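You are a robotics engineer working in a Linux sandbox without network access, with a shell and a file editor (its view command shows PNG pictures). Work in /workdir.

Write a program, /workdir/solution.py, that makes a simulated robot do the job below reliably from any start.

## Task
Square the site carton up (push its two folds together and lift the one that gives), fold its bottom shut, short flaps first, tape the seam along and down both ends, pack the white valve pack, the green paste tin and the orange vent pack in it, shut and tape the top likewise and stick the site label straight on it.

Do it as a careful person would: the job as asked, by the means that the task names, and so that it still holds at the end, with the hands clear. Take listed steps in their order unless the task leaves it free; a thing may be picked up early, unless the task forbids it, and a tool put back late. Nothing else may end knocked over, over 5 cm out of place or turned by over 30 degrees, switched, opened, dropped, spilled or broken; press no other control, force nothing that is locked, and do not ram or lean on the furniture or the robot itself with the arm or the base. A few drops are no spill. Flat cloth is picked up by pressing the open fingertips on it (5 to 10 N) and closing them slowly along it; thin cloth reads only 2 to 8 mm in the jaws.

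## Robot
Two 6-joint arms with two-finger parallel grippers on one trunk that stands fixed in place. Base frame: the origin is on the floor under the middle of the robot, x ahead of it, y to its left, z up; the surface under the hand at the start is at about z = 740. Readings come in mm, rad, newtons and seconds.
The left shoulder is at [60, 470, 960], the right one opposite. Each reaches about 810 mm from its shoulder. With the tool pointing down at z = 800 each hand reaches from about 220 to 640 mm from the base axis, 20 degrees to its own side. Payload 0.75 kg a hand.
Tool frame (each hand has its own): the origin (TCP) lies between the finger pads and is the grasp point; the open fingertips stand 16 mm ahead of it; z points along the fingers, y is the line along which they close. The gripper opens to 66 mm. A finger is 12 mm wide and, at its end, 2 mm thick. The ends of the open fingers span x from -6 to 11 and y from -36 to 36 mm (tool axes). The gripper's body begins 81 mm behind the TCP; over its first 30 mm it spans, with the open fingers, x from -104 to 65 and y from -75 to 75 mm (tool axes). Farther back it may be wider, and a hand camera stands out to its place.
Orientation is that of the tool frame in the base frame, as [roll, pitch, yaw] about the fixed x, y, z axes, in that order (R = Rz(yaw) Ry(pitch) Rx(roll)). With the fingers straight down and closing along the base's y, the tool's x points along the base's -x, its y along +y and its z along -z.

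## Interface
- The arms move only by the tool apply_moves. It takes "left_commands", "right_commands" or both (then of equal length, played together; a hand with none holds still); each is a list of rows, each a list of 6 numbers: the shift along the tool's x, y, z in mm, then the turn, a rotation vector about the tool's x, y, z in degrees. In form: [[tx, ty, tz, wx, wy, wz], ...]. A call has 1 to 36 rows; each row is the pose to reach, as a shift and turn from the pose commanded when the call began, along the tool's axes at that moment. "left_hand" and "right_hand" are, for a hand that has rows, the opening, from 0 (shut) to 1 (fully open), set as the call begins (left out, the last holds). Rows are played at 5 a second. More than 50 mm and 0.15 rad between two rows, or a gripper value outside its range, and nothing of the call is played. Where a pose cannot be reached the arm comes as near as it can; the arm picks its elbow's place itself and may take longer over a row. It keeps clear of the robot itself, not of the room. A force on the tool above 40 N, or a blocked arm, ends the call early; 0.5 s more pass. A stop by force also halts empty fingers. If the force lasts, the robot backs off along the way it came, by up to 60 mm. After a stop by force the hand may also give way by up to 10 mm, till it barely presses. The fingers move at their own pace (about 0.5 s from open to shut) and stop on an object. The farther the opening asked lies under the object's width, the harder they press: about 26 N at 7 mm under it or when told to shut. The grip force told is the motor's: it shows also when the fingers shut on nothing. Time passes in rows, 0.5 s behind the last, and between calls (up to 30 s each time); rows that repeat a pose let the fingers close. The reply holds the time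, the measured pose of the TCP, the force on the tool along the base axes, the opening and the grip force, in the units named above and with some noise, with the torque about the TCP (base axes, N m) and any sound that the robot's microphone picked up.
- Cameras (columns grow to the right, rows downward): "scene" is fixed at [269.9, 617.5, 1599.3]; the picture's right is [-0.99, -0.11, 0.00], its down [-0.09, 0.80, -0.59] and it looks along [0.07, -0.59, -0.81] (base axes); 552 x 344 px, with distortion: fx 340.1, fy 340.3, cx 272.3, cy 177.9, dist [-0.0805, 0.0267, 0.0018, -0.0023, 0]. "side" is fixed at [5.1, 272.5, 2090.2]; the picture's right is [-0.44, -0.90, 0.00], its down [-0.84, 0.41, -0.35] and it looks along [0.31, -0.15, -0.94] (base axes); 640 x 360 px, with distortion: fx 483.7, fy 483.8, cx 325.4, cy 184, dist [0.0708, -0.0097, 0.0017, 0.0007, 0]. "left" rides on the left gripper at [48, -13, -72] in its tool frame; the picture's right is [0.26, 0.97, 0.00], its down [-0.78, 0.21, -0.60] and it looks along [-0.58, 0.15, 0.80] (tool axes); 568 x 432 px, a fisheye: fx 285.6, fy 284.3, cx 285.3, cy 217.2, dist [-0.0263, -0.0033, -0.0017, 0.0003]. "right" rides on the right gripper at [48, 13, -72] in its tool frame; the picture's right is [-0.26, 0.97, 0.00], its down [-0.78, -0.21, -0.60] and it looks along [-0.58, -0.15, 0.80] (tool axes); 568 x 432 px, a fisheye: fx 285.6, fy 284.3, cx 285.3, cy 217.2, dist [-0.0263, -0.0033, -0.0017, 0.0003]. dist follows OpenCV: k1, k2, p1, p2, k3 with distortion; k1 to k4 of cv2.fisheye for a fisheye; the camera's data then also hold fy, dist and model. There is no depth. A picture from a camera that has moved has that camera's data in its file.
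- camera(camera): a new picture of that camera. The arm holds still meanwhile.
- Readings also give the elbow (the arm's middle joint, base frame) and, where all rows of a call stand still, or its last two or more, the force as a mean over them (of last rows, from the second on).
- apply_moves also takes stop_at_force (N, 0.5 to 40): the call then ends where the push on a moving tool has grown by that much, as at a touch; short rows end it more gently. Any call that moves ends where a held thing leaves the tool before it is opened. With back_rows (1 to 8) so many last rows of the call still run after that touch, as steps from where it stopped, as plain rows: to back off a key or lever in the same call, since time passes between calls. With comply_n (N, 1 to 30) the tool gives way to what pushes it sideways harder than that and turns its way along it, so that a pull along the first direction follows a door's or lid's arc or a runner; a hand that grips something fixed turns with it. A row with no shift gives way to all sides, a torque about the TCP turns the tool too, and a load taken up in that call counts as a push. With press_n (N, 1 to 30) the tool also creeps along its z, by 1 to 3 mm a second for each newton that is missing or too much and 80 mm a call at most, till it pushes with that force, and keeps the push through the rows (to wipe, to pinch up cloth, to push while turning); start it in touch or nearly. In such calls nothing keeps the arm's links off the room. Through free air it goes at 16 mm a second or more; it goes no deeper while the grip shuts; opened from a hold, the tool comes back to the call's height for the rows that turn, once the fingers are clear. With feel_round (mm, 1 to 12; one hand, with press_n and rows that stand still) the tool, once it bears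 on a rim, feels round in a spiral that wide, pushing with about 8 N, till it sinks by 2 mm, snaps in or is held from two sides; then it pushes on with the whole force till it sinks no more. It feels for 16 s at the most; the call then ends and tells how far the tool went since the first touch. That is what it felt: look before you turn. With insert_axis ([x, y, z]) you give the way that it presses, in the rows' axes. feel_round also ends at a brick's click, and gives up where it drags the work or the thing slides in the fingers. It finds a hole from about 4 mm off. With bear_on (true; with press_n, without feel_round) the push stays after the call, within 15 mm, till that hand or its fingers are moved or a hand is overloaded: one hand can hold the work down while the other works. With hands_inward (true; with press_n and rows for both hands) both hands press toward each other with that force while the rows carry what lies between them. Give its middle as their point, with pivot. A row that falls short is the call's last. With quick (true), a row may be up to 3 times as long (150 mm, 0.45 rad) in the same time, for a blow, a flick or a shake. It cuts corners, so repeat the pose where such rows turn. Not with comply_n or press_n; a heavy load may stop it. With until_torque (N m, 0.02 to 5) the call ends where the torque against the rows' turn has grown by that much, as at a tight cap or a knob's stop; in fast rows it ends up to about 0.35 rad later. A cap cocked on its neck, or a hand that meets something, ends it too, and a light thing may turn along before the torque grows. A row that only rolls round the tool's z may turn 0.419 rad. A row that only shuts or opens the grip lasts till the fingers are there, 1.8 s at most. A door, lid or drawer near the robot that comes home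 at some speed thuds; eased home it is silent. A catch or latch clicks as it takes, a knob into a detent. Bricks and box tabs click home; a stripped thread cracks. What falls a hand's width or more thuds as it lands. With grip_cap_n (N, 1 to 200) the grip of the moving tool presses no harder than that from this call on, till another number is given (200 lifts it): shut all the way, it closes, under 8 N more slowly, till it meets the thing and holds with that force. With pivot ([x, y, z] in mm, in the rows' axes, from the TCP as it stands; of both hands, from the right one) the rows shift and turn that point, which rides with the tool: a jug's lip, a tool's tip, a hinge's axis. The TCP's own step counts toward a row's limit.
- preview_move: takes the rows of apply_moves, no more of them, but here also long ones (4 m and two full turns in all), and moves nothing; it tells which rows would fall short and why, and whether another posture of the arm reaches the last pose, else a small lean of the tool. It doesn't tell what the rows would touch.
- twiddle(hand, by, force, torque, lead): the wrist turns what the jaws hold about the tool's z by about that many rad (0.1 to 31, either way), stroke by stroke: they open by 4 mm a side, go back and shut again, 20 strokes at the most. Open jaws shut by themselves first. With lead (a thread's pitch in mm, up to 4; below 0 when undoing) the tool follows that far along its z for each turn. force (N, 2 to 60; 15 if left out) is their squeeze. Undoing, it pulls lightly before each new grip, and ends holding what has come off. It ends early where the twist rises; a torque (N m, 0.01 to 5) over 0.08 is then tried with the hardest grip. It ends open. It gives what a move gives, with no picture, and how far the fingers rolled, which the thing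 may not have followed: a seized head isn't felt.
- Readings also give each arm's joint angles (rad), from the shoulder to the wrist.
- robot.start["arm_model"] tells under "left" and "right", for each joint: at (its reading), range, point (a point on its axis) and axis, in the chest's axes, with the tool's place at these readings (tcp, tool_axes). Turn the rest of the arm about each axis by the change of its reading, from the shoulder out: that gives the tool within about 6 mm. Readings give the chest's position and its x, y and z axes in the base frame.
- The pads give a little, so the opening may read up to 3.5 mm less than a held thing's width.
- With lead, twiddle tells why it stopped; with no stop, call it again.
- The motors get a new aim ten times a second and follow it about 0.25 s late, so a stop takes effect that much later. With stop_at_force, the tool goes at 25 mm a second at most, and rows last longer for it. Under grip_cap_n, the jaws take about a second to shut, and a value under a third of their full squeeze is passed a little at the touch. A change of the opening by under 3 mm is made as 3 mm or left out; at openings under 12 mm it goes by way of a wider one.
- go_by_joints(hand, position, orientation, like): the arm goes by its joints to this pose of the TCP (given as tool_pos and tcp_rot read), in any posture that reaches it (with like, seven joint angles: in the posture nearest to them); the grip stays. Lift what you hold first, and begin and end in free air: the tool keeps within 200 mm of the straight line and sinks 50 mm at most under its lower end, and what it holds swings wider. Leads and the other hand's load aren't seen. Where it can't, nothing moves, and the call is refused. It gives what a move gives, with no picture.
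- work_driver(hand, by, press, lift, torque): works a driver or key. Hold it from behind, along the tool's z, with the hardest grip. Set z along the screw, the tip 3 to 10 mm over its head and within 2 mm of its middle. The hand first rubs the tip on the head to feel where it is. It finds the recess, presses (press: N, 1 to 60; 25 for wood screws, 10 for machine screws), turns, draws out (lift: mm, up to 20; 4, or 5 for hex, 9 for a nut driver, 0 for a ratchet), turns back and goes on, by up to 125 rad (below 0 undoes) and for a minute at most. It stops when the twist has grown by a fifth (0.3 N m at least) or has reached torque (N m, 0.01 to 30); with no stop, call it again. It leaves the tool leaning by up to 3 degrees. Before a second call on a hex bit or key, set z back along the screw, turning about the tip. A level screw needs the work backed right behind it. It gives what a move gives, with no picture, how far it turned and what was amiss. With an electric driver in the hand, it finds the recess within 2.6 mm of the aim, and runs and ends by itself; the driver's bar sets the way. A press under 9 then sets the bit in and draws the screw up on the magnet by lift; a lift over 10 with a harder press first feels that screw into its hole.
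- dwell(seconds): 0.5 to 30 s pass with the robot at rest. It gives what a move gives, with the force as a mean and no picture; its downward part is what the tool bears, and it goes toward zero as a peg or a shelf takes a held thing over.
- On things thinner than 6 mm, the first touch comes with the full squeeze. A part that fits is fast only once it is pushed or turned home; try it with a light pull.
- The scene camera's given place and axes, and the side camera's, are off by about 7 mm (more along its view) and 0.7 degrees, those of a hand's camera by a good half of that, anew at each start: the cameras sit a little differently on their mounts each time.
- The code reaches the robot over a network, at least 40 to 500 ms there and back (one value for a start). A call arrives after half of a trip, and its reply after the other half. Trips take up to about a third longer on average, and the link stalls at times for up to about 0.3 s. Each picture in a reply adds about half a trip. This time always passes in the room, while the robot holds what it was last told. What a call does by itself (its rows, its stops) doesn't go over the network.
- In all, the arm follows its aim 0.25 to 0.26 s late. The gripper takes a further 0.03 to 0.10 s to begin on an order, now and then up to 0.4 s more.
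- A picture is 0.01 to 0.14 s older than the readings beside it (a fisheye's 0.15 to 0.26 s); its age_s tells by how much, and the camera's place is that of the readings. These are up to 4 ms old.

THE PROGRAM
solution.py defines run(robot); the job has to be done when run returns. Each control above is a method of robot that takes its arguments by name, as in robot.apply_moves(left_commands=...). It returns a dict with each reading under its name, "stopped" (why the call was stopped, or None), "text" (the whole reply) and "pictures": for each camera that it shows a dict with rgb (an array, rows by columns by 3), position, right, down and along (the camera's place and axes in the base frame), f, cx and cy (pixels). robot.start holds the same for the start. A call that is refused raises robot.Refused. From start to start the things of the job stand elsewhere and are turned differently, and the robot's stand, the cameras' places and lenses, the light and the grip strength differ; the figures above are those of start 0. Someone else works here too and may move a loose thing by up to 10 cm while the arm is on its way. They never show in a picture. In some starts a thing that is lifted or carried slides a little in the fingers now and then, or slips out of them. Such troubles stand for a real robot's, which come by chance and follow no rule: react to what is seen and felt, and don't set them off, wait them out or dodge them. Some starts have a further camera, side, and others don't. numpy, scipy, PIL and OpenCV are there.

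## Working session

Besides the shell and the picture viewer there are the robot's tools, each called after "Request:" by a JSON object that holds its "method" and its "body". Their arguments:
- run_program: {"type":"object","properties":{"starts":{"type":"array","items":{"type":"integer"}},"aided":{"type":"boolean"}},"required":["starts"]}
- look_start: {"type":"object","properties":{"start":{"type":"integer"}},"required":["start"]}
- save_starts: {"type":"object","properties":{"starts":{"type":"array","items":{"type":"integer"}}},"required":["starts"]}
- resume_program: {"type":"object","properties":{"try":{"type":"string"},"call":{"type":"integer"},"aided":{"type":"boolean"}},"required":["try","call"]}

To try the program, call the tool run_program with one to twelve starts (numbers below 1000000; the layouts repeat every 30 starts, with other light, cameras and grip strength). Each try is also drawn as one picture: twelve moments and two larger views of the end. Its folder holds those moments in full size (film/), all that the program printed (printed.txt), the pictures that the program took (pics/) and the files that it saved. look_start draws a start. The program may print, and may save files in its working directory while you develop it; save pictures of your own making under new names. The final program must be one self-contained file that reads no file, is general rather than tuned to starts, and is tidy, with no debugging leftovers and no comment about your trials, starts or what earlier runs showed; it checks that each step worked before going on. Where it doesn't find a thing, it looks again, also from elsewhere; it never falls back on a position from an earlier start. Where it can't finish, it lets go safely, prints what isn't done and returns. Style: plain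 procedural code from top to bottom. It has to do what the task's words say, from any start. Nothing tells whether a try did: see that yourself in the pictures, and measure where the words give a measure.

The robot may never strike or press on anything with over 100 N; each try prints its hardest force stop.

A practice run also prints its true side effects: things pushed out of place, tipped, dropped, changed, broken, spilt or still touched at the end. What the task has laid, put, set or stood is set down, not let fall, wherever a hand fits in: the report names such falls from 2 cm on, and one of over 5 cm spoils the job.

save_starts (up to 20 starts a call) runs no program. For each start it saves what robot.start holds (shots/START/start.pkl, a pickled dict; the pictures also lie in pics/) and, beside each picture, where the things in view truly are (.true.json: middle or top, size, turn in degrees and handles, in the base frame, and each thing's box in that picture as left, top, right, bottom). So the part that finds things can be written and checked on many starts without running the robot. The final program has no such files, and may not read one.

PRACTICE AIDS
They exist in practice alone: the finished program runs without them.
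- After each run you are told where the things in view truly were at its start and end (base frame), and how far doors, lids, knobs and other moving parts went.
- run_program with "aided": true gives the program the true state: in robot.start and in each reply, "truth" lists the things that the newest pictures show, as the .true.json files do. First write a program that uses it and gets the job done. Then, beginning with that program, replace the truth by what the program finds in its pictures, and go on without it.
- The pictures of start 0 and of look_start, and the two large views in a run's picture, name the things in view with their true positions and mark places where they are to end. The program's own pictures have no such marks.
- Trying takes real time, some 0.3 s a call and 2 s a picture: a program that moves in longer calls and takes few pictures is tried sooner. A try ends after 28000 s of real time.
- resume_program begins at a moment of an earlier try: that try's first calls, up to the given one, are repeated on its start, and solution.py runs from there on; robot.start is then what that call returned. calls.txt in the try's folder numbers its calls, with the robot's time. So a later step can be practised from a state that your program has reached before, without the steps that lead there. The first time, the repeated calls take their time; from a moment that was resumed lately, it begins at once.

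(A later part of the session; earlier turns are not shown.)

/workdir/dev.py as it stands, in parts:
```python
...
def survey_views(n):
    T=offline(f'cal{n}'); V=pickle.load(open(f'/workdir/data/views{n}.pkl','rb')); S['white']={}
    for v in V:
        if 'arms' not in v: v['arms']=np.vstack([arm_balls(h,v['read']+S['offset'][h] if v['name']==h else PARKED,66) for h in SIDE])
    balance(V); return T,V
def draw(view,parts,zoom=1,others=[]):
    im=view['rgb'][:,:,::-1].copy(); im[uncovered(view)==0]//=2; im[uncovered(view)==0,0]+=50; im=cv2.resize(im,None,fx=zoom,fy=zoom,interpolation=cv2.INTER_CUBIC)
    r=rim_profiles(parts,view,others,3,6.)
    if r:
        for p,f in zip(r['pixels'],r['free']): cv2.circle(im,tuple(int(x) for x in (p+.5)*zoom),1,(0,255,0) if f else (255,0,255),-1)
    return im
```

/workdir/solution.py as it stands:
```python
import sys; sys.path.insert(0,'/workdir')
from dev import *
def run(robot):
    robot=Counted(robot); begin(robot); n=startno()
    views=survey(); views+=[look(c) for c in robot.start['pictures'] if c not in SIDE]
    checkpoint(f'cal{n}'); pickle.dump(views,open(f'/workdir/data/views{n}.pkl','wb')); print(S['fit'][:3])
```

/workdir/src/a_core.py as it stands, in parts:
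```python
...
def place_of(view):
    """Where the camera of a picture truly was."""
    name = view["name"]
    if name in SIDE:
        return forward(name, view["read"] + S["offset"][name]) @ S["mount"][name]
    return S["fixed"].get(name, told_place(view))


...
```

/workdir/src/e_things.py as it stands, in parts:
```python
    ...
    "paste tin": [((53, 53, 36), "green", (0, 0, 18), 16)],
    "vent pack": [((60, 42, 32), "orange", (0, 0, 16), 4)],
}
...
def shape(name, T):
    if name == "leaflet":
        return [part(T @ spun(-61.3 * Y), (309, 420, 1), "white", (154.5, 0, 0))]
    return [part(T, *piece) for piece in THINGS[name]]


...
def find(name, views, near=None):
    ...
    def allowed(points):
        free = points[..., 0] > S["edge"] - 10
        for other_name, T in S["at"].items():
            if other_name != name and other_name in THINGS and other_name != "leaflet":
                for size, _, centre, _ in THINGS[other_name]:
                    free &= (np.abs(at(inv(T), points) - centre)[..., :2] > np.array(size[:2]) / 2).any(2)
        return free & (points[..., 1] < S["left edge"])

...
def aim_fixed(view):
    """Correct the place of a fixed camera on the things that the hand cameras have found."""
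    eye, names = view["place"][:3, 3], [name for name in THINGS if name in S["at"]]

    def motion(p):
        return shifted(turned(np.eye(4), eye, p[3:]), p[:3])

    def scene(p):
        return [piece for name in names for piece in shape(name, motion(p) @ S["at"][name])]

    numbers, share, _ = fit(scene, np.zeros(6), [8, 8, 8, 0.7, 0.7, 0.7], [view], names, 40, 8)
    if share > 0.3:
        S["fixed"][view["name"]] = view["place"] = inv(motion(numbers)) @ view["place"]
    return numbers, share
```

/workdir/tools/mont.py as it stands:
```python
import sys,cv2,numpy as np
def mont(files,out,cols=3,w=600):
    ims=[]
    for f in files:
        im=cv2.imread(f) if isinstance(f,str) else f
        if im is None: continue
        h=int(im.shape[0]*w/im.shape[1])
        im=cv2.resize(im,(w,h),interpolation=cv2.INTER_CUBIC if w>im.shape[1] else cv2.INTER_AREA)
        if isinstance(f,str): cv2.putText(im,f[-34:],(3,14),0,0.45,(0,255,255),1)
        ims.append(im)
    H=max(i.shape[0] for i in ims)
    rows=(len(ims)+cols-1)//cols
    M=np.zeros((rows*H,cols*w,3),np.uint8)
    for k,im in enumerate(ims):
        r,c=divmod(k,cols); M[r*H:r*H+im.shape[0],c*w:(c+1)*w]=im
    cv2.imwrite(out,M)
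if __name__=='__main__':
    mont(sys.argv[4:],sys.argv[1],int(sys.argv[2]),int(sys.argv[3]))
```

View /workdir/view/a.png

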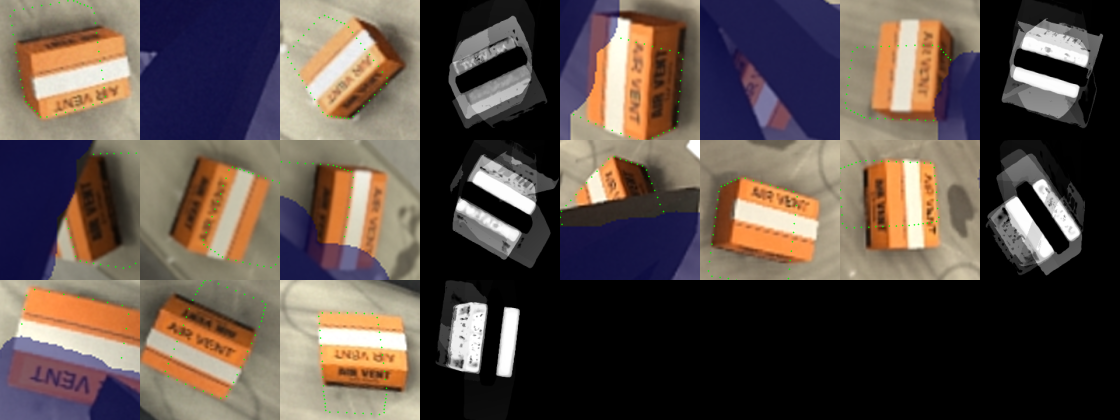

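```bash
cd /workdir && python - <<'E'
s=open('src/e_things.py').read()
s=s.replace('''    "vent pack": [((60, 42, 32), "orange", (0, 0, 16), 4)],''','''    "vent pack": [((60, 42, 32), "orange", (0, 0, 16), 4), ((60, 13, 0.4), "pale", (0, 0, 32.2), 4)],''')
s=s.replace('''    numbers, share, _ = fit(scene, np.zeros(6), [8, 8, 8, 0.7, 0.7, 0.7], [view], names, 40, 8)
''','''    tries = [fit(scene, [0, 0, 0, *tilt], [8, 8, 8, 1, 1, 1], [view], names, 25, 8)
             for tilt in ((0, 0, 0), (1, 0, 0), (-1, 0, 0), (0, 1, 0), (0, -1, 0))]
    numbers, share, _ = max(tries, key=lambda t: t[1])
''')
open('src/e_things.py','w').write(s)
E
(python tools/findall.py $(seq 0 14) > /tmp/f0 &  python tools/findall.py $(seq 15 29) > /tmp/f1; wait); cat /tmp/f0 /tmp/f1 | cut -c1-3,29-200
```

```text
 0 dev 1.6 1.1 3.9 2.8 0.8 1.4 0.7 yaw 0.6 q 97 68 56 48 86 78 36 gap 0.60 scene 0.89 11s
 1 dev 2.6 2.3 8.5 7.1 1.8 2.0 0.8 yaw 1.0 q 97 68 67 58 96 89 57 gap 0.70 scene 0.78 10s
 2 dev 2.6 1.9 4.1 4.8 0.2 2.1 2.1 yaw 1.4 q 97 69 67 49 79 88 47 gap 0.67 scene 0.94 11s
 3 dev 1.6 0.8 3.2 nan 0.1 1.1 0.4 yaw 2.2 q 97 59 56 59 89 89 38 gap 0.70 scene 0.87 side 0.88 12s
 4 dev 2.8 0.5 4.6 2.6 2.1 2.7 2.3 yaw 0.9 q 97 69 56 59 59 89 38 gap 0.69 9s
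 5 dev 2.6 0.3 6.9 2.3 0.4 1.3 0.7 yaw 2.5 q 97 59 68 38 68 78 37 gap 0.67 scene 0.94 side 0.93 11s
 6 dev 4.7 0.3 8.3 6.1 1.5 1.6 0.2 yaw 1.6 q 97 59 67 48 88 89 48 gap 0.58 scene 0.91 11s
 7 dev 2.0 0.8 3.3 3.0 0.6 1.2 0.5 yaw 1.1 q 96 69 66 58 79 78 37 gap 0.77 scene 0.92 side 0.79 9s
 8 dev 2.9 0.8 4.5 4.0 1.9 1.5 2.9 yaw 0.9 q 97 49 67 47 87 88 47 gap 0.15 scene 0.84 11s
 9 dev 3.5 1.5 2.7 2.9 0.1 1.1 0.1 yaw 1.0 q 97 59 67 48 79 78 38 gap 0.77 scene 0.94 side 0.92 7s
10 dev 2.1 0.5 1.7 nan 0.5 1.7 2.4 yaw 0.8 q 97 69 67 59 78 77 37 gap 0.74 scene 0.86 side 0.85 8s
11 dev 3.9 1.4 4.8 2.6 1.2 2.5 1.2 yaw 1.4 q 97 68 66 48 78 79 36 gap 0.60 scene 0.76 side 0.85 9s
12 dev 2.1 0.8 3.1 nan 0.3 0.6 0.4 yaw 0.3 q 97 69 67 49 68 89 38 gap 0.53 scene 0.80 side 0.88 9s
13 dev 3.0 1.3 6.0 5.5 0.3 1.7 0.7 yaw 0.8 q 97 57 68 48 79 78 37 gap 0.65 scene 0.90 10s
14 dev 3.7 0.1 7.4 5.1 0.8 2.6 1.4 yaw 0.8 q 97 69 57 59 79 88 37 gap 0.65 scene 0.91 side 0.93 7s
15 dev 6.2 2.1 10.5 8.2 2.1 0.0 2.7 yaw 1.8 q 96 59 57 59 88 79 38 gap 0.65 scene 0.91 side 0.88 11s
16 dev 1.6 0.4 2.4 3.3 0.2 0.7 0.5 yaw 0.6 q 96 68 57 58 88 78 47 gap 0.73 scene 0.93 9s
17 dev 3.4 0.8 4.8 nan 0.3 1.5 0.3 yaw 0.7 q 97 59 67 47 68 79 37 gap 0.62 scene 0.75 side 0.89 9s
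18 dev 1.1 0.3 2.3 nan 0.7 1.0 0.3 yaw 0.6 q 97 69 56 58 68 88 49 gap 0.58 scene 0.17 side 0.88 11s
19 dev 2.7 0.4 3.5 nan 0.1 0.8 2.4 yaw 1.2 q 97 69 67 48 69 88 48 gap 0.52 scene 0.91 side 0.80 8s
20 dev 2.7 1.6 2.6 2.0 1.8 1.4 0.2 yaw 0.8 q 97 58 67 58 89 89 37 gap 0.75 scene 0.88 side 0.88 9s
21 dev 2.8 1.4 1.6 2.1 0.6 1.3 0.2 yaw 1.2 q 97 58 67 58 87 88 48 gap 0.82 scene 0.83 10s
22 dev 2.4 0.5 4.2 2.9 0.4 0.1 0.2 yaw 0.8 q 97 59 46 49 67 88 38 gap 0.54 scene 0.90 side 0.84 9s
23 dev 7.2 2.2 10.5 9.4 2.5 2.5 0.3 yaw 1.3 q 97 59 68 38 87 89 38 gap 0.64 scene 0.87 side 0.79 11s
24 dev 5.0 0.7 4.4 4.1 0.5 1.7 0.1 yaw 0.6 q 98 69 67 48 78 78 47 gap 0.48 scene 0.93 side 0.85 12s
25 dev 2.7 1.1 2.1 nan 1.1 0.2 0.3 yaw 1.1 q 97 59 67 47 78 78 47 gap 0.53 scene 0.92 side 0.90 9s
26 dev 1.5 1.6 6.1 5.8 2.0 1.4 1.0 yaw 0.7 q 96 58 56 48 58 88 38 gap 0.37 scene 0.77 side 0.89 7s
27 dev 0.3 1.2 1.3 3.3 0.8 0.0 0.3 yaw 0.3 q 97 59 68 59 88 89 48 gap 0.68 scene 0.00 side 0.90 11s
28 dev 3.1 0.3 2.5 3.8 0.4 0.3 0.3 yaw 0.7 q 98 59 67 59 88 79 47 gap 0.42 scene 0.85 side 0.85 7s
29 dev 3.2 0.4 4.2 1.8 0.9 1.8 3.1 yaw 0.8 q 97 58 55 48 58 77 38 gap 0.70 scene 0.93 side 0.90 9s
```

```bash
cd /workdir && cat > /tmp/e.py <<'E'
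import sys; sys.path.insert(0,'/workdir'); sys.path.insert(0,'/workdir/tools')
from findall import *
from mont import mont
ims=[]
for n in (18,27,1,17):
    T,V=survey_views(n); S.update(pickle.load(open(f'/workdir/data/found{n}.pkl','rb')))
    v=[v for v in V if v['name']=='scene'][0]; v['place']=place_of(v); print(n,v['place'][:3,3],v['place'][:3,2]*10,S['white']['scene'])
    ims.append(draw(v,[p for k in THINGS for p in shape(k,S['at'][k])],1))
mont(ims,'/workdir/view/a.png',2,552)
for n in range(30):
    V=pickle.load(open(f'/workdir/data/views{n}.pkl','rb'))
    print(n,[(v['name'],np.round(v['position']).astype(int).tolist()) for v in V if v['name'] not in SIDE])
E
python /tmp/e.py
```

```text
18 [ 195.  -676.  1459.4] [ 3.7  6.6 -6.5] [97. 97. 94.]
27 [ 301.2  647.6 1362.6] [ 1.4 -7.7 -6.2] [82. 82. 80.]
1 [ 156.8 -809.3 1475.3] [ 3.4  6.  -7.2] [134. 126. 111.]
17 [ 336.4 -784.6 1438.5] [ 1.9  7.3 -6.6] [167. 160. 133.]
0 [('scene', [270, 618, 1599])]
1 [('scene', [161, -816, 1479])]
2 [('scene', [-198, 518, 1799])]
3 [('scene', [143, -795, 1758]), ('side', [83, 144, 1732])]
4 []
5 [('scene', [306, 713, 1365]), ('side', [219, 150, 1750])]
6 [('scene', [139, -991, 1836])]
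7 [('scene', [153, -682, 1536]), ('side', [552, 97, 1853])]
8 [('scene', [28, 818, 1620])]
9 [('scene', [333, -818, 1503]), ('side', [156, 49, 1768])]
10 [('scene', [290, -579, 1546]), ('side', [326, 23, 1812])]
11 [('scene', [648, 741, 1376]), ('side', [33, 3, 1840])]
12 [('scene', [149, -1025, 1581]), ('side', [540, -79, 1784])]
13 [('scene', [244, -778, 1545])]
14 [('scene', [376, -609, 1552]), ('side', [250, 120, 1728])]
15 [('scene', [270, -642, 1538]), ('side', [184, 126, 1826])]
16 [('scene', [168, -732, 1422])]
17 [('scene', [340, -788, 1429]), ('side', [509, 51, 1817])]
18 [('scene', [195, -676, 1459]), ('side', [257, -76, 1793])]
19 [('scene', [370, -761, 1450]), ('side', [825, 33, 2050])]
20 [('scene', [256, 493, 1497]), ('side', [229, -182, 1778])]
21 [('scene', [-163, -886, 2208])]
22 [('scene', [59, 968, 1532]), ('side', [298, -251, 1716])]
23 [('scene', [457, -657, 1592]), ('side', [730, 108, 1949])]
24 [('scene', [78, 571, 1628]), ('side', [125, 32, 2200])]
25 [('scene', [281, -625, 1592]), ('side', [314, 112, 1773])]
26 [('scene', [92, -783, 1438]), ('side', [316, 83, 1814])]
27 [('scene', [301, 648, 1363]), ('side', [328, 20, 1757])]
28 [('scene', [187, -638, 1547]), ('side', [465, -10, 1824])]
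29 [('scene', [-248, -616, 1817]), ('side', [234, 41, 1781])]
```

View /workdir/view/a.png

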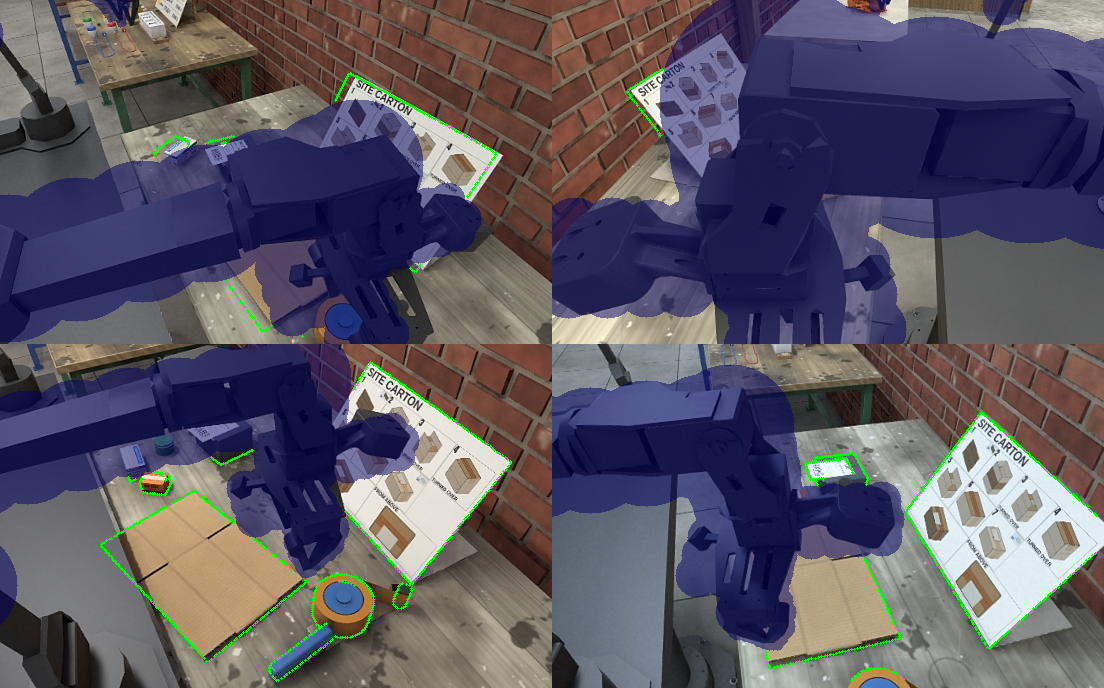

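```bash
cd /workdir
for t in 051 013 014 025; do echo "#### $t"; cat runs/${t}_start4/solution.py; done
```

```text
#### 051
import sys; sys.path.insert(0,'/workdir')
from dev import *
def run(robot):
    restore(robot,'cal4'); L,R='left','right'; true_room(S['robot'].truth,240)
    def C(l=''):
        S['robot'].camera(camera='scene'); S['robot'].camera(camera='side'); t=tru('site carton'); F=placed(*t['centre'][:2],t['yaw'])@pose(75*X); print(l,F[:2,3],t['yaw'],t['tilt'],*[at(inv(F)@tool(h),16*Z) for h in SIDE]); return F
    F=C('start')
    def P(F,tilt):
        d=unit(np.r_[F[:2,3]-[60,470],0]) if not hasattr(P,'d') else P.d
        P.d=d
        return {L:tip_at(at(F,[-120,0,9+5*sind(tilt)]),axes(d*sind(tilt)-Z*cosd(tilt),x=-d)),R:tip_at(at(F,[100,0,11]),axes(-Z,x=-unit([1,1,0])))}
    for tilt in (30,45):
        p=P(F,tilt); print([why(h,[p[h]]) for h in p])
        for h in p: travel(h,shifted(p[h],25*Z),grip={h:66})
        follow({h:[p[h]] for h in p},30,push={h:0*Z for h in p}); D={h:-5*Z for h in p}; bear(D); C(f'pressed {tilt}')
        for a in (12,25,10,0):
            follow({h:[turned(p[h],F[:3,3],a*Z)] for h in p},40,push=D); C(f' turn {a}')
        bear({R:0*Z}); follow({R:[shifted(p[R],30*Z)]},60)
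        follow({L:[shifted(p[L],-30*X)]},40,push={L:-5*Z}); C(' L alone -30 x')
        bear({L:0*Z}); follow({L:[shifted(p[L],30*Z)]},60); F=C('free')
#### 013
import sys; sys.path.insert(0,'/workdir')
from dev import *
def run(robot):
    restore(robot,'cal4'); tip=tip_at
    RL=lambda t:axes([0,-sind(t),-cosd(t)],x=-X); RR=lambda t:axes([0,sind(t),-cosd(t)],x=-X)
    P=lambda f:{'left':-f*Y,'right':f*Y}
    x=395; ok=False
    swing({'left':inverse('left',tip([x,50,850],RL(30))),'right':inverse('right',tip([x,-348,850],RR(0)))},grip={'left':0,'right':0})
    for tl,zl,tr,zr in ((33,741,0,742),(33,741,25,748),(28,742,10,748),(33,742.5,25,750)):
        S['robot'].camera(camera='scene'); y0=tru('site carton')['centre'][1]+110
        L1=tip([x,y0+12,zl+1.5],RL(tl)); R1=tip([x,y0-382,zr],RR(tr))
        follow({'left':[L1],'right':[R1]},80); settle({'left':L1,'right':R1},1)
        follow({'left':[tip([x,y0+2,zl],RL(tl))],'right':[tip([x,y0-372,zr],RR(tr))]},15,push=P(0)); bear(P(6))
        tips=lambda:(at(tool('left'),16*Z)-[0,y0,0],at(tool('right'),16*Z)-[0,y0-370,0])
        print('variant',tl,zl,tr,zr,*tips())
        follow({'right':[tip([x,y0-371,zr+30],RR(tr))]},25,push=P(6))
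        for f in (6,12,18,24):
            if f>6 and bear(P(f)): break
            S['robot'].camera(camera='right'); print(f,*tips(),carton_truth()[:50])
            if tru('site carton left wall')['now']>6: ok=True; break
        if ok: break
        bear(P(5)); follow({'right':[tip([x,y0-371,zr],RR(tr))]},25,push=P(5)); bear(P(0))
        follow({'left':[shifted(L1,[0,8,25])],'right':[shifted(R1,[0,-5,25])]},60)
    snap('scene'); snap('left')
    def arc(a0,a1,f):
        way=[]
        for a in np.linspace(a0,a1,8)[1:]:
            way.append(tip([x,y0-220-150*cosd(a),zr+150*sind(a)-min(a/4,12)],RR(tr+min(a-12,50-tr))))
        follow({'right':way},40,push=P(f)); show('right',a1)
    if ok:
        bear(P(6))
        for a0,a1,f in((12,45,2),(45,85,1)):
            arc(a0,a1,f); snap('scene',a1); print(carton_truth())
        follow({'right':[shifted(tool('right'),[0,-90,20])]},40); snap('scene'); print(carton_truth())
        S['robot'].dwell(seconds=15); snap('right'); print(carton_truth())
    checkpoint('sq4')
    sheet()
#### 014
import sys; sys.path.insert(0,'/workdir')
from dev import *
def run(robot):
    restore(robot,'sq4'); tip=tip_at
    def C():
        t=tru('site carton'); return placed(*t['centre'][:2],t['yaw'])
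    def ang():
        S['robot'].camera(camera='scene'); print('   ',carton_truth()[:90]); return tru('site carton left wall')['now']
    def V(Cn,th,w=24,back=0,tilt=None):
        u=Cn[:3,0]; corner=at(Cn,[110+150*cosd(th),0,3.5+150*sind(th)])
        b=-u*cosd(th/2)-Z*sind(th/2)
        corner=corner-b*3.5/sind(th/2)*0.8
        t=min(90-th/2,60) if tilt is None else tilt
        return tip(corner+b*((w/2)/np.tan(np.radians(th/2))-back),axes(-u*sind(t)-Z*cosd(t),x=-Cn[:3,1])),b
    Cn=C(); th=29
    T,b=V(Cn,th,back=70); follow({'right':[T]},80,grip={'right':24})
    T,b=V(Cn,th,back=22); follow({'right':[T]},40); show('right'); snap('scene')
    Cn=shifted(Cn,[0,8,0])
    follow({'right':[V(Cn,a,back=max(0,(60-a)*0.6))[0] for a in np.linspace(35,80,8)]},40,push={'right':3*V(Cn,80)[1]}); show('right'); ang(); snap('scene')
    bear({'right':-5*Z+1*Y})
    follow({'left':[shifted(tool('left'),[0,15,10]),shifted(tool('left'),[-60,90,190])]},80); ang(); Cn=C()
    for top in (110,140,168):
        a0=tru('site carton left wall')['now']
        follow({'right':[V(Cn,a)[0] for a in np.linspace(a0,top,8)[1:]]},40,push={'right':-4*Z}); show('right',top); a=ang(); snap('scene',top)
        back=max(top-65,72)
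        follow({'right':[V(Cn,a)[0] for a in np.linspace(top,back,8)[1:]]},40,push={'right':-3*Z}); show('right',back); a=ang(); Cn=C()
    follow({'right':[shifted(tool('right'),[0,-80,60])]},40); ang(); snap('scene')
    S['robot'].dwell(seconds=15); ang()
    checkpoint('ov4')
    sheet()
#### 025
import sys; sys.path.insert(0,'/workdir')
from plan1 import *
def run(robot):
    restore(robot,'ov4'); true_room(S['robot'].truth); hand='right'
    K,b,t=state('start'); S['room']['carton']=carton_blocks(K,b,t)
    r=plan_up(K,placed(390,-165,-35,BENCH+STILTS)); entry,carry=r[5:]
    travel(hand,entry[0],grip={hand:36}); settle({hand:entry[0]}); follow({hand:entry[1:]},50); settle({hand:entry[-1]}); snap('right')
    print(set_grip(hand,0,4)); state('pinched')
    for k,W in enumerate(carry[1:-1]):
        follow({hand:[W]},90 if k<5 else 25)
        if k in (0,2,4,5): state(k); snap('scene'); show('right')
    set_grip(hand,30); follow({hand:[carry[-1]]},60)
    K,b,t=state('standing'); snap('scene')
    checkpoint('up4')
    sheet(3,500)
```

```bash
cd /workdir && for t in 028 034 035 038; do echo "#### $t"; cat runs/${t}_start4/solution.py; done
```

```text
#### 028
import sys; sys.path.insert(0,'/workdir')
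from plan2 import *
def run(robot):
    restore(robot,'up4'); h='right'
    for side,lean,sg,u in((2,-15,-1,-30),(0,15,1,30)):
        K,b,t=state('start'); S['room']['carton']=carton_blocks(K,b,t)
        F=lambda a,tilt,r,w: finger_on(K,side,a,tilt,r,w,lean,sg,u)
        P=F(0,0,52,3.5); travel(h,backed(P,50),grip={h:40}); follow({h:[P]},60); settle({h:P}); print('w',set_grip(h,0,4)); state('pinched',['side'])
        follow({h:[F(a,a,52,3.5) for a in np.linspace(0,53,7)]},70); state('at 53',['side']); show(h)
        if side==2: snap('scene')
        for a,tilt,w in((57,42,11),(62,30,19),(72,15,28),(90,0,34)):
            follow({h:[F(a,tilt,52,w)]},60,grip={h:w}); state(f'at {a}',['side'])
        show(h)
        if side==2: snap('scene')
        for top in((90,115,135,150) if side==2 else (140,)):
            r=lambda a:np.interp(a,[90,150],[52,42])
            follow({h:[F(a,0,r(a),34) for a in np.linspace(90,top,4)]},50); state(f'at {top}',['side']); show(h)
            follow({h:[F(a,0,r(a),34) for a in np.linspace(top,top-62,4)]},50); state('  released',['side'])
            if side==2 and top<150: follow({h:[F(a,0,r(a),34) for a in np.linspace(top-62,90,4)]},50)
        follow({h:[shifted(tool(h),100*Z)]},80); state('clear'); snap('scene')
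    S['robot'].dwell(seconds=20); state('later')
    checkpoint('sh4')
    sheet(2,552)
#### 034
import sys; sys.path.insert(0,'/workdir')
from plan6 import *
def run(robot):
    restore(robot,'sh4'); L,R='left','right'
    K,b,t=state('start'); S['room']['carton']=carton_blocks(K,b,t)
    E=lambda a,back=0: end_pinch(K,1,a,20,-1,back=back); W=lambda h: wedge(K,h,8,2)
    travel(R,W(50),grip={R:66}); travel(L,E(0,55),grip={L:36}); follow({L:[E(0)]},60); settle({R:W(50),L:E(0)}); print(set_grip(L,0,4)); state('pinched',['side'])
    for h in(10,-5,-15,-25):
        follow({R:[W(h)]},40); K2,b,t=state(f'wedge {h}',['side']); show(R)
        if min(b[0],b[2])>90: break
    snap('scene')
    if min(b[0],b[2])<85: sheet(2,552); return
    follow({L:[E(a) for a in(12,25,38)]},50); state('rolled 38',['side']); snap('scene')
    set_grip(R,44); state('R closed',['side']); follow({R:[W(90)]},80)
    follow({L:[E(a) for a in(50,62)]},50); K2,b,t=state('rolled 62',['side']); S['room']['carton']=carton_blocks(K2,b,t); K=K2
    sg=max((1,-1),key=lambda sg:-finger_on(K,3,0,0,58,38,0,sg)[:3,0]@K[:3,0]); u=10*(hinge(K,3)[:3,0]@K[:3,0])
    F=lambda a: finger_on(K,3,a,0,58,38,0,sg,u); P=shifted(F(0),-16*K[:3,1])
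    travel(R,shifted(P,45*Z),grip={R:38}); follow({R:[P]},60)
    for A in((0,15,30),(45,55,66)):
        follow({R:[F(a) for a in A]},50); state(f'R {A[-1]}',['side'])
    snap('scene'); set_grip(L,14); follow({L:[backed(tool(L),55)]},50); state('L out',['side'])
    follow({R:[F(78),F(90)]},40); bear({R:-6*Z}); K,b,t=state('R 90',['side']); S['room']['carton']=carton_blocks(K,b,t); show(R)
    travel(L,Lhold(K,-70,45,-1,dz=25),grip={L:36}); follow({L:[Lhold(K,-70,45,-1)]},40); bear({L:-8*Z}); state('L across',['side']); show(L)
    follow({R:[shifted(tool(R),60*Z)]},60); K,b,t=state('R off'); snap('scene'); show(L)
    checkpoint('lg4')
    sheet(2,552)
#### 035
import sys; sys.path.insert(0,'/workdir')
from plan7 import *
def run(robot):
    restore(robot,'lg4'); L,R='left','right'
    K,b,t=state('start'); S['room']['carton']=carton_blocks(K,b,t); G=gunpose()
    g=S['grasp']=grasp(45,x=-58,z=-6); T=G@g
    travel(R,shifted(T,60*Z),grip={R:50}); follow({R:[T]},50); settle({R:T},1); print(set_grip(R,0,5))
    S['load'][R]=(4.0,at(inv(g),[15,-5,0])); follow({R:[shifted(T,80*Z)]},40); del S['room']['gun']
    S['held'][R]=moved(inv(g),GUN)
    travel(R,seam_pose(K,-20,75,30)@g,speed=120); G=slip('upright'); g=S['grasp']=inv(G)@tool(R); S['held'][R]=moved(inv(g),GUN); S['point'][R]=at(inv(g),[141,-50,0])
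    K,b,t=state('ready'); checkpoint('tp4'); f=K[:3,0]
    W=lambda s,p,lift=0: seam_pose(K,s,p,lift)@g
    def rep(l):
        G=gun_true(); K2,b,t=state(l,['side']); print('    roller in K',at(inv(K2)@G,[141,-50,0]),'F',force(R))
    follow({R:[W(-70,75,15)]},50); settle({R:W(-70,75,15)}); rep('off wall')
    follow({R:[W(-70,75)]},20,push={R:0*Z}); bear({R:-4*f}); rep('on wall'); snap('scene')
    follow({R:[W(-22,72)]},25,push={R:-4*f}); rep('up'); snap('scene')
    follow({R:[W(s,70) for s in(-15,-10,-5,0,5)]},25,push={R:-6*Z}); rep('edge')
    follow({R:[W(100,62)]},30,push={R:-7*Z}); rep('top'); snap('scene'); snap('side'); snap('left'); snap('right')
    checkpoint('tq4')
    sheet(2,552)
#### 038
import sys; sys.path.insert(0,'/workdir')
from plan7 import *
def run(robot):
    restore(robot,'tp4'); L,R='left','right'
    K,b,t=state('start'); S['room']['carton']=carton_blocks(K,b,t); g=S['grasp']; f=K[:3,0]; O=0*Z
    def go(s,p,F,speed=25,**k): follow({R:[flexed(K,s,p,F,g,**k)]},speed,push={R:F})
    def rep(l):
        G=gun_true(); S['robot'].camera(camera='side'); K2,b,t,e=carton_pose(); print(l,'roller',at(inv(K2)@G,[141,-50,0]),'pitch %.1f'%np.degrees(np.arctan2(-G[2,0],G[2,1])),'w',opening(R),'arm',at(inv(K)@tool(R)@inv(g),[141,-50,0]),'K',(K2-K)[:3,3],'%.1f'%(yaw_of(K2)-yaw_of(K)))
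    bear({L:-15*Z})
    go(-85,92,O,50,lift=15); go(-85,92,O); go(-85,92,-6*f,10); rep('far wall')
    go(-22,92,-6*f); rep('up')
    go(-10,88,-4.5*f-4.5*Z,10); go(0,85,-7*Z,10); rep('edge')
    go(100,62,-7*Z); rep('top')
    bear({L:0*Z}); follow({L:[shifted(tool(L),15*Z-20*f)]},60)
    T=K@tip_at([0,55,HEIGHT/2+4],axes([0,-sind(58),-cosd(58)],x=Z))
    travel(L,shifted(T,30*Z),grip={L:36}); follow({L:[T]},40); bear({L:-15*Z})
    go(180,50,-7*Z); go(220,32,-7*Z); rep('near edge'); checkpoint('tr4')
    go(227,30,-7*Z,dx=-6); rep('over 6')
    go(227,30,-7*Z,dx=-12); rep('over 12')
    go(252,30,6.5*f,15); rep('near wall')
    go(312,28,6.5*f); rep('down'); snap('scene')
    go(312,28,O,10); rep('eased'); go(312,28,O,lift=25); rep('away')
    bear({L:0*Z}); follow({L:[shifted(tool(L),40*Z)]},60)
    follow({R:[shifted(tool(R),[0,-60,130])]},80)
    T=placed(419,-481,10,769)@g; travel(R,shifted(T,60*Z),speed=120); follow({R:[shifted(T,3*Z)]},40); set_grip(R,50); S['held'][R]=None; S['load'][R]=(0,Z); S['point'][R]=16*Z
    follow({R:[backed(T,80)]},80); K,b,t=state('gun back')
    travel(L,look_from(L,at(K,[-113,0,20]),K[:3,:3]@[1,-0.3,-0.6],230)); snap('left'); travel(L,PARKED)
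    for way in([-0.5,0.8,-0.6],[-0.3,0.8,-0.8],[-0.25,0.9,-0.3]):
        q=look_from(R,at(K,[113,0,20]),K[:3,:3]@way,260)
        if q is not None and margin(R,[forward(R,q)])>10: travel(R,q); snap('right'); break
    snap('scene'); checkpoint('tt4')
    sheet(2,552)
```

```bash
cd /workdir && for t in 043 052 053 050; do echo "#### $t"; cat runs/${t}_start4/solution.py; done; echo '### pack'; cat runs/pack048.py; ls runs | tail -5; ls state | grep -v cal
```

```text
#### 043
import sys; sys.path.insert(0,'/workdir')
from plan8 import *
def run(robot):
    restore(robot,'vz4'); L,R='left','right'
    K,b,t=state('start')
    P=lambda K,lift=5:{R:[on_edge(K,1,15,1,44,lift)],L:[on_edge(K,-1,10,-1,44,lift,skew=18)]}
    sq=lambda K,F=8: {R:-F*K[:3,:3]@DIAG,L:F*K[:3,:3]@DIAG}
    follow(P(K),30,push=sq(K,0)); bear(sq(K),5); K1=placed(400,-140,-38,867)
    for W in(shifted(K,20*Z),shifted(K1,20*Z),K1): follow(P(W),50,push=sq(W))
    bear(sq(K1,0)); follow(P(K1,55),50); K,b,t=state('turned'); true_room(S['robot'].truth); S['room']['leaflet']=[block(placed(830,-190,-90,872),[420,193,265])]; S['room']['carton']=carton_blocks(K,b,t)
    Ks=flip_way(K,1,-10); P={h:flip_hand(h,Ks) for h in(R,L)}; print(P[R][:4],P[L][:4]); P={h:P[h][4] for h in P}
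    for h in P: travel(h,P[h][0],grip={h:44})
    follow({h:[P[h][1]] for h in P},40,push=sq(K,0)); bear(sq(K),5); state('squeezed')
    for k in range(1,9):
        follow({h:[P[h][k+1]] for h in P},90 if k<8 else 30,push=sq(Ks[k]))
        if k in(2,4,6,7,8):
            S['robot'].camera(camera='side'); snap('scene') if k in(4,7) else S['robot'].camera(camera='scene'); print(k,'off',gap(Ks[k],carton_pose()[0]))
    bear(sq(Ks[-1],0),5); follow({h:[P[h][-1]] for h in P},50); K,b,t=state('down'); S['room']['carton']=carton_blocks(K,b,t); travel(L,PARKED); checkpoint('fl4')
    K=K@pose(0*Z,turn(180*X)); K1=placed(400,-130,-40,BENCH+HEIGHT/2)
    if abs(wrap(yaw_of(K)+40))>90: K1=K1@pose(0*Z,turn(180*Z))
    r=plan_shift(K,K1); print(r[:4]); P=r[4]
    travel(R,P[0],grip={R:36}); follow({R:P[1:2]},50); print('w',set_grip(R,0,4))
    follow({R:P[2:-1]},70); state('shifted'); set_grip(R,30); follow({R:P[-1:]},80); state('free'); snap('scene'); snap('right')
    checkpoint('fm4'); sheet(2,480)
#### 052
import sys; sys.path.insert(0,'/workdir')
from plan10 import *
def run(robot):
    restore(robot,'tt4'); L,R='left','right'; true_room(S['robot'].truth,240)
    K,b,t=state('start'); S['room']['carton']=carton_blocks(K,b,t)
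    def rep(l,cam=L):
        snap(cam,l); t=tru('site label'); print(l,{k:v for k,v in t.items() if k not in('name','box')},'tip',at(tool(L),16*Z),'w',opening(L),force(L))
    travel(R,PARKED)
    Lb=placed(530,150,0,815); g=label_grip(22,-1,15); P=Lb@g
    travel(L,shifted(P,-45*X),grip={L:24}); settle({L:shifted(P,-45*X)}); rep('before')
    follow({L:[P]},30); settle({L:P},1); rep('in'); set_grip(L,0,5); rep('shut'); checkpoint('lb4')
    follow({L:[shifted(P,[-40,0,6])]},20); rep('pull 40')
    follow({L:[shifted(P,[-110,0,15])]},30); rep('pull 110'); snap('scene')
    follow({L:[shifted(P,[-110,0,120])]},60); del S['room']['label']
    W=lambda h,tl=22: K@pose([0,33,HEIGHT/2+h])@label_grip(tl,-1,15)
    travel(L,W(60)); settle({L:W(60)}); rep('above'); snap('scene'); checkpoint('lc4')
    sheet(4,400)
#### 053
import sys; sys.path.insert(0,'/workdir')
from plan10 import *
def run(robot):
    restore(robot,'lc4'); L,R='left','right'
    K,b,t=state('start'); S['room']['carton']=carton_blocks(K,b,t)
    def rep(l,cam='scene',pic=True):
        snap(cam,l) if pic else S['robot'].camera(camera=cam)
        t=tru('site label'); print(l,at(inv(K),t['centre']),'yaw',wrap(t['yaw']+90-yaw_of(K)),'tilt',t['tilt'],t['foot_top_z'],[k for k in t if k not in('name','box','centre','size','yaw','tilt','foot_top_z','call')],'tip',at(inv(K)@tool(L),16*Z),'w',opening(L))
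    rep('start',pic=False)
    P0=tool(L); x0=at(inv(K)@P0,16*Z)[0]
    W=lambda x,h,tl=22: K@pose([x+42,33,HEIGHT/2+h])@label_grip(tl,-1,15)
    for dx,h in((0,50),(-8,35),(-14,18),(-16,6)):
        follow({L:[W(x0+dx,h)]},25); rep(f'h{h}',pic=h==6)
    c=at(inv(K),tru('site label')['centre'])
    Q=lambda x,h,y=0:K@tip_at([c[0]+x,c[1]+y,HEIGHT/2+h],axes([0,0.2,-1],x=-Y))
    print(why(R,[Q(25,30),Q(25,0)],width=0))
    travel(R,Q(25,30),grip={R:0}); follow({R:[Q(25,1)]},30,push={R:0*Z}); bear({R:-6*Z}); rep('pressed',R)
    set_grip(L,7); rep('opened',L); follow({L:[W(x0-16-30,6)]},20); rep('out 30',L); follow({L:[W(x0-16-60,30)]},40); rep('out 60'); checkpoint('ld4')
    follow({R:[Q(-50,1)]},30,push={R:-6*Z}); rep('wiped',R); bear({R:0*Z}); follow({R:[Q(-50,70)]},50); rep('up',R); rep('end')
    sheet(4,400)
#### 050
import sys; sys.path.insert(0,'/workdir')
from dev import *
def run(robot):
    restore(robot,'cal4'); R='right'; true_room(S['robot'].truth,240)
    def C(l=''):
        S['robot'].camera(camera='scene'); S['robot'].camera(camera='side'); t=tru('site carton'); print(l,t['centre'],t['yaw'],t['tilt'],'tool',tool(R)[:3,3],'%.1f'%yaw_of(tool(R)),force(R)); return placed(*t['centre'][:2],t['yaw'])
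    for u,v,N in((75,0,8),(185,0,8),(185,-88,8),(75,0,4)):
        Cn=C('start'); P=Cn@tip_at([u,v,9],axes(-Z,y=X)); P=P@pose(0*Z,turn(0*Z))
        if P[0,0]>0: P=P@pose(0*Z,turn(180*Z))
        travel(R,shifted(P,25*Z),grip={R:66}); follow({R:[P]},30,push={R:0*Z}); bear({R:-N*Z}); C(f'pressed {u} {v} {N}')
        follow({R:[shifted(P,[0,-30,0])]},30,push={R:-N*Z}); C(' y-30')
        Q=shifted(P,[-20,-30,0]); follow({R:[Q]},30,push={R:-N*Z}); C(' x-20')
        follow({R:[turned(Q,Q[:3,3],-12*Z)]},30,push={R:-N*Z}); C(' turn -12')
        follow({R:[Q]},30,push={R:-N*Z}); follow({R:[P]},30,push={R:-N*Z}); C(' back')
        bear({R:0*Z}); follow({R:[shifted(P,30*Z)]},60)
    snap('scene'); sheet(1,500)
### pack
import sys; sys.path.insert(0,'/workdir')
from plan9 import *
L,R='left','right'
def upright():
    K,b,t=state('')
    K=K@pose(0*Z,turn(180*X)); t=[t[0],t[3],t[2],t[1]]
    if abs(wrap(yaw_of(K)+70))>90: K=K@pose(0*Z,turn(180*Z)); t=t[2:]+t[:2]
    S['room']['carton']=carton_blocks(K,t,[90]*4); return K,t
def shift(K,K1,up=True):
    r=plan_shift(K,K1); print(r[:4]); P=r[4]
    travel(R,P[0],grip={R:36}); follow({R:P[1:2]},50); print('w',set_grip(R,0,4,grip_cap_n=200))
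    follow({R:P[2:-1] if up else [shifted(p,-13*Z) for p in P[2:-2]]+[P[-2]]},70); set_grip(R,30); follow({R:P[-1:]},80); return upright()
def take(hand,n,T):
    travel(hand,backed(T,60),grip={hand:66}); settle({hand:backed(T,60)}); snap(hand,n); follow({hand:[T]},50); settle({hand:T},1)
    print(n,'w',set_grip(hand,0,8,grip_cap_n=10),S['reply'][hand+'_finger_force']); G=tpose(n); g=inv(G)@tool(hand); del S['room'][n]
    S['held'][hand]=moved(inv(g),lattice([-25,0,25],[0],[0],24))
    follow({hand:[shifted(T,30*Z)]},50); S['robot'].camera(camera=hand); print('  lifted',tru(NAMES[n]),'expected',(tool(hand)@inv(g))[:3,3]); return g
def run(robot):
    restore(robot,'pk4'); K,t=upright()
    for n,e in(('valve',-1),('tin',1),('vent',0)):
        S['robot'].camera(camera='scene'); G=tpose(n); c=38*(sind(t[2])-sind(t[0]))
        a=max((margin(L,[backed(G@pack_grip(n,a),60),G@pack_grip(n,a)],[n],66),a) for a in(range(0,360,30) if n=='tin' else(0,180)))[1]
        g=take(L,n,G@pack_grip(n,a)); A=pose(0*Z,turn(a*Z)); g1=inv(A)@g; print('  g',g1[:3,3],pack_grip(n)[:3,3])
        B=lambda x,dz,ky=30,tilt=0:stowed(K,n,x,ky-g1[0,3],dz,tilt)@g1
        def rep(l):
            K2,_=upright(); print('  ',l,'tool',at(inv(K2),tool(L)[:3,3]),'item',at(inv(K2),tpose(n)[:3,3]),'err',at(inv(K2),tpose(n)[:3,3])-at(inv(K2)@tool(L),inv(g)[:3,3]),tru(NAMES[n])['tilt'],force(L))
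        travel(L,B(c,185,18),speed=150); settle({L:B(c,185,18)}); rep('above')
        follow({L:[B(c,110,20),B(c,48)]},60); settle({L:B(c,48)}); rep('in')
        follow({L:[B(16*e,30,30,22*e),B(16*e,5,30,22*e)]},40); rep('down')
        set_grip(L,66); S['held'][L]=None
        follow({L:[B(16*e,35,30,22*e),B(c,60),B(c,185)]},60); K,t=upright(); snap(L); print('  all',[np.r_[at(inv(K),tpose(m)[:3,3]),yaw_of(inv(K)@tpose(m))] for m in GOODS])
    travel(L,PARKED); checkpoint('pl4')
    K,t=shift(K,placed(407,-130,-40,BENCH+HEIGHT/2),False); snap(R)
    checkpoint('pm4'); del SHOTS[0:6:2]; sheet(4,400)
055_start26
055_start27
055_start28
055_start29
pack048.py
fl4.pkl
fm4.pkl
gripviews.pkl
gun4.pkl
gunviews.pkl
lb4.pkl
lc4.pkl
ld4.pkl
lg4.pkl
ly4.pkl
ov4.pkl
pk4.pkl
pl4.pkl
pm4.pkl
sh4.pkl
sh4b.pkl
sq4.pkl
sz4.pkl
tp4.pkl
tq4.pkl
tr4.pkl
ts4.pkl
tt4.pkl
up4.pkl
views4.pkl
vz4.pkl
```

```bash
cd /workdir && cat > /tmp/e.py <<'E'
import sys; sys.path.insert(0,'/workdir')
from dev import *
ims=[]
for n in range(30):
    S.update(pickle.load(open(f'/workdir/data/found{n}.pkl','rb')))
    im=np.full((220,380,3),60,np.uint8); P=lambda p:np.c_[(650-p[:,1])/3.7,(960-p[:,0])/3.7].astype(np.int32)
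    cv2.fillConvexPoly(im,P(np.array([[S['edge'],S['left edge']],[960,S['left edge']],[960,-750],[S['edge'],-750]])),(150,170,175))
    for y in range(-600,601,200): cv2.polylines(im,[P(np.array([[150,y],[960,y]]))],0,(120,130,135))
    for x in range(200,901,200): cv2.polylines(im,[P(np.array([[x,650],[x,-750]]))],0,(120,130,135))
    for name,c in zip(THINGS,[(90,150,210),(70,60,60),(200,90,20),(255,255,255),(255,200,200),(40,150,40),(0,100,255)]):
        for T,ring,half,_ in shape(name,S['at'][name]):
            pts=at(T,np.c_[ring,0*ring[:,0]]); cv2.fillConvexPoly(im,P(pts),c)
    cv2.putText(im,str(n),(5,20),0,.7,(0,255,255),2); ims.append(im)
sys.path.insert(0,'/workdir/tools'); from mont import mont
mont(ims,'/workdir/view/a.png',5,300)
E
python /tmp/e.py
```

```text
(no output)
```

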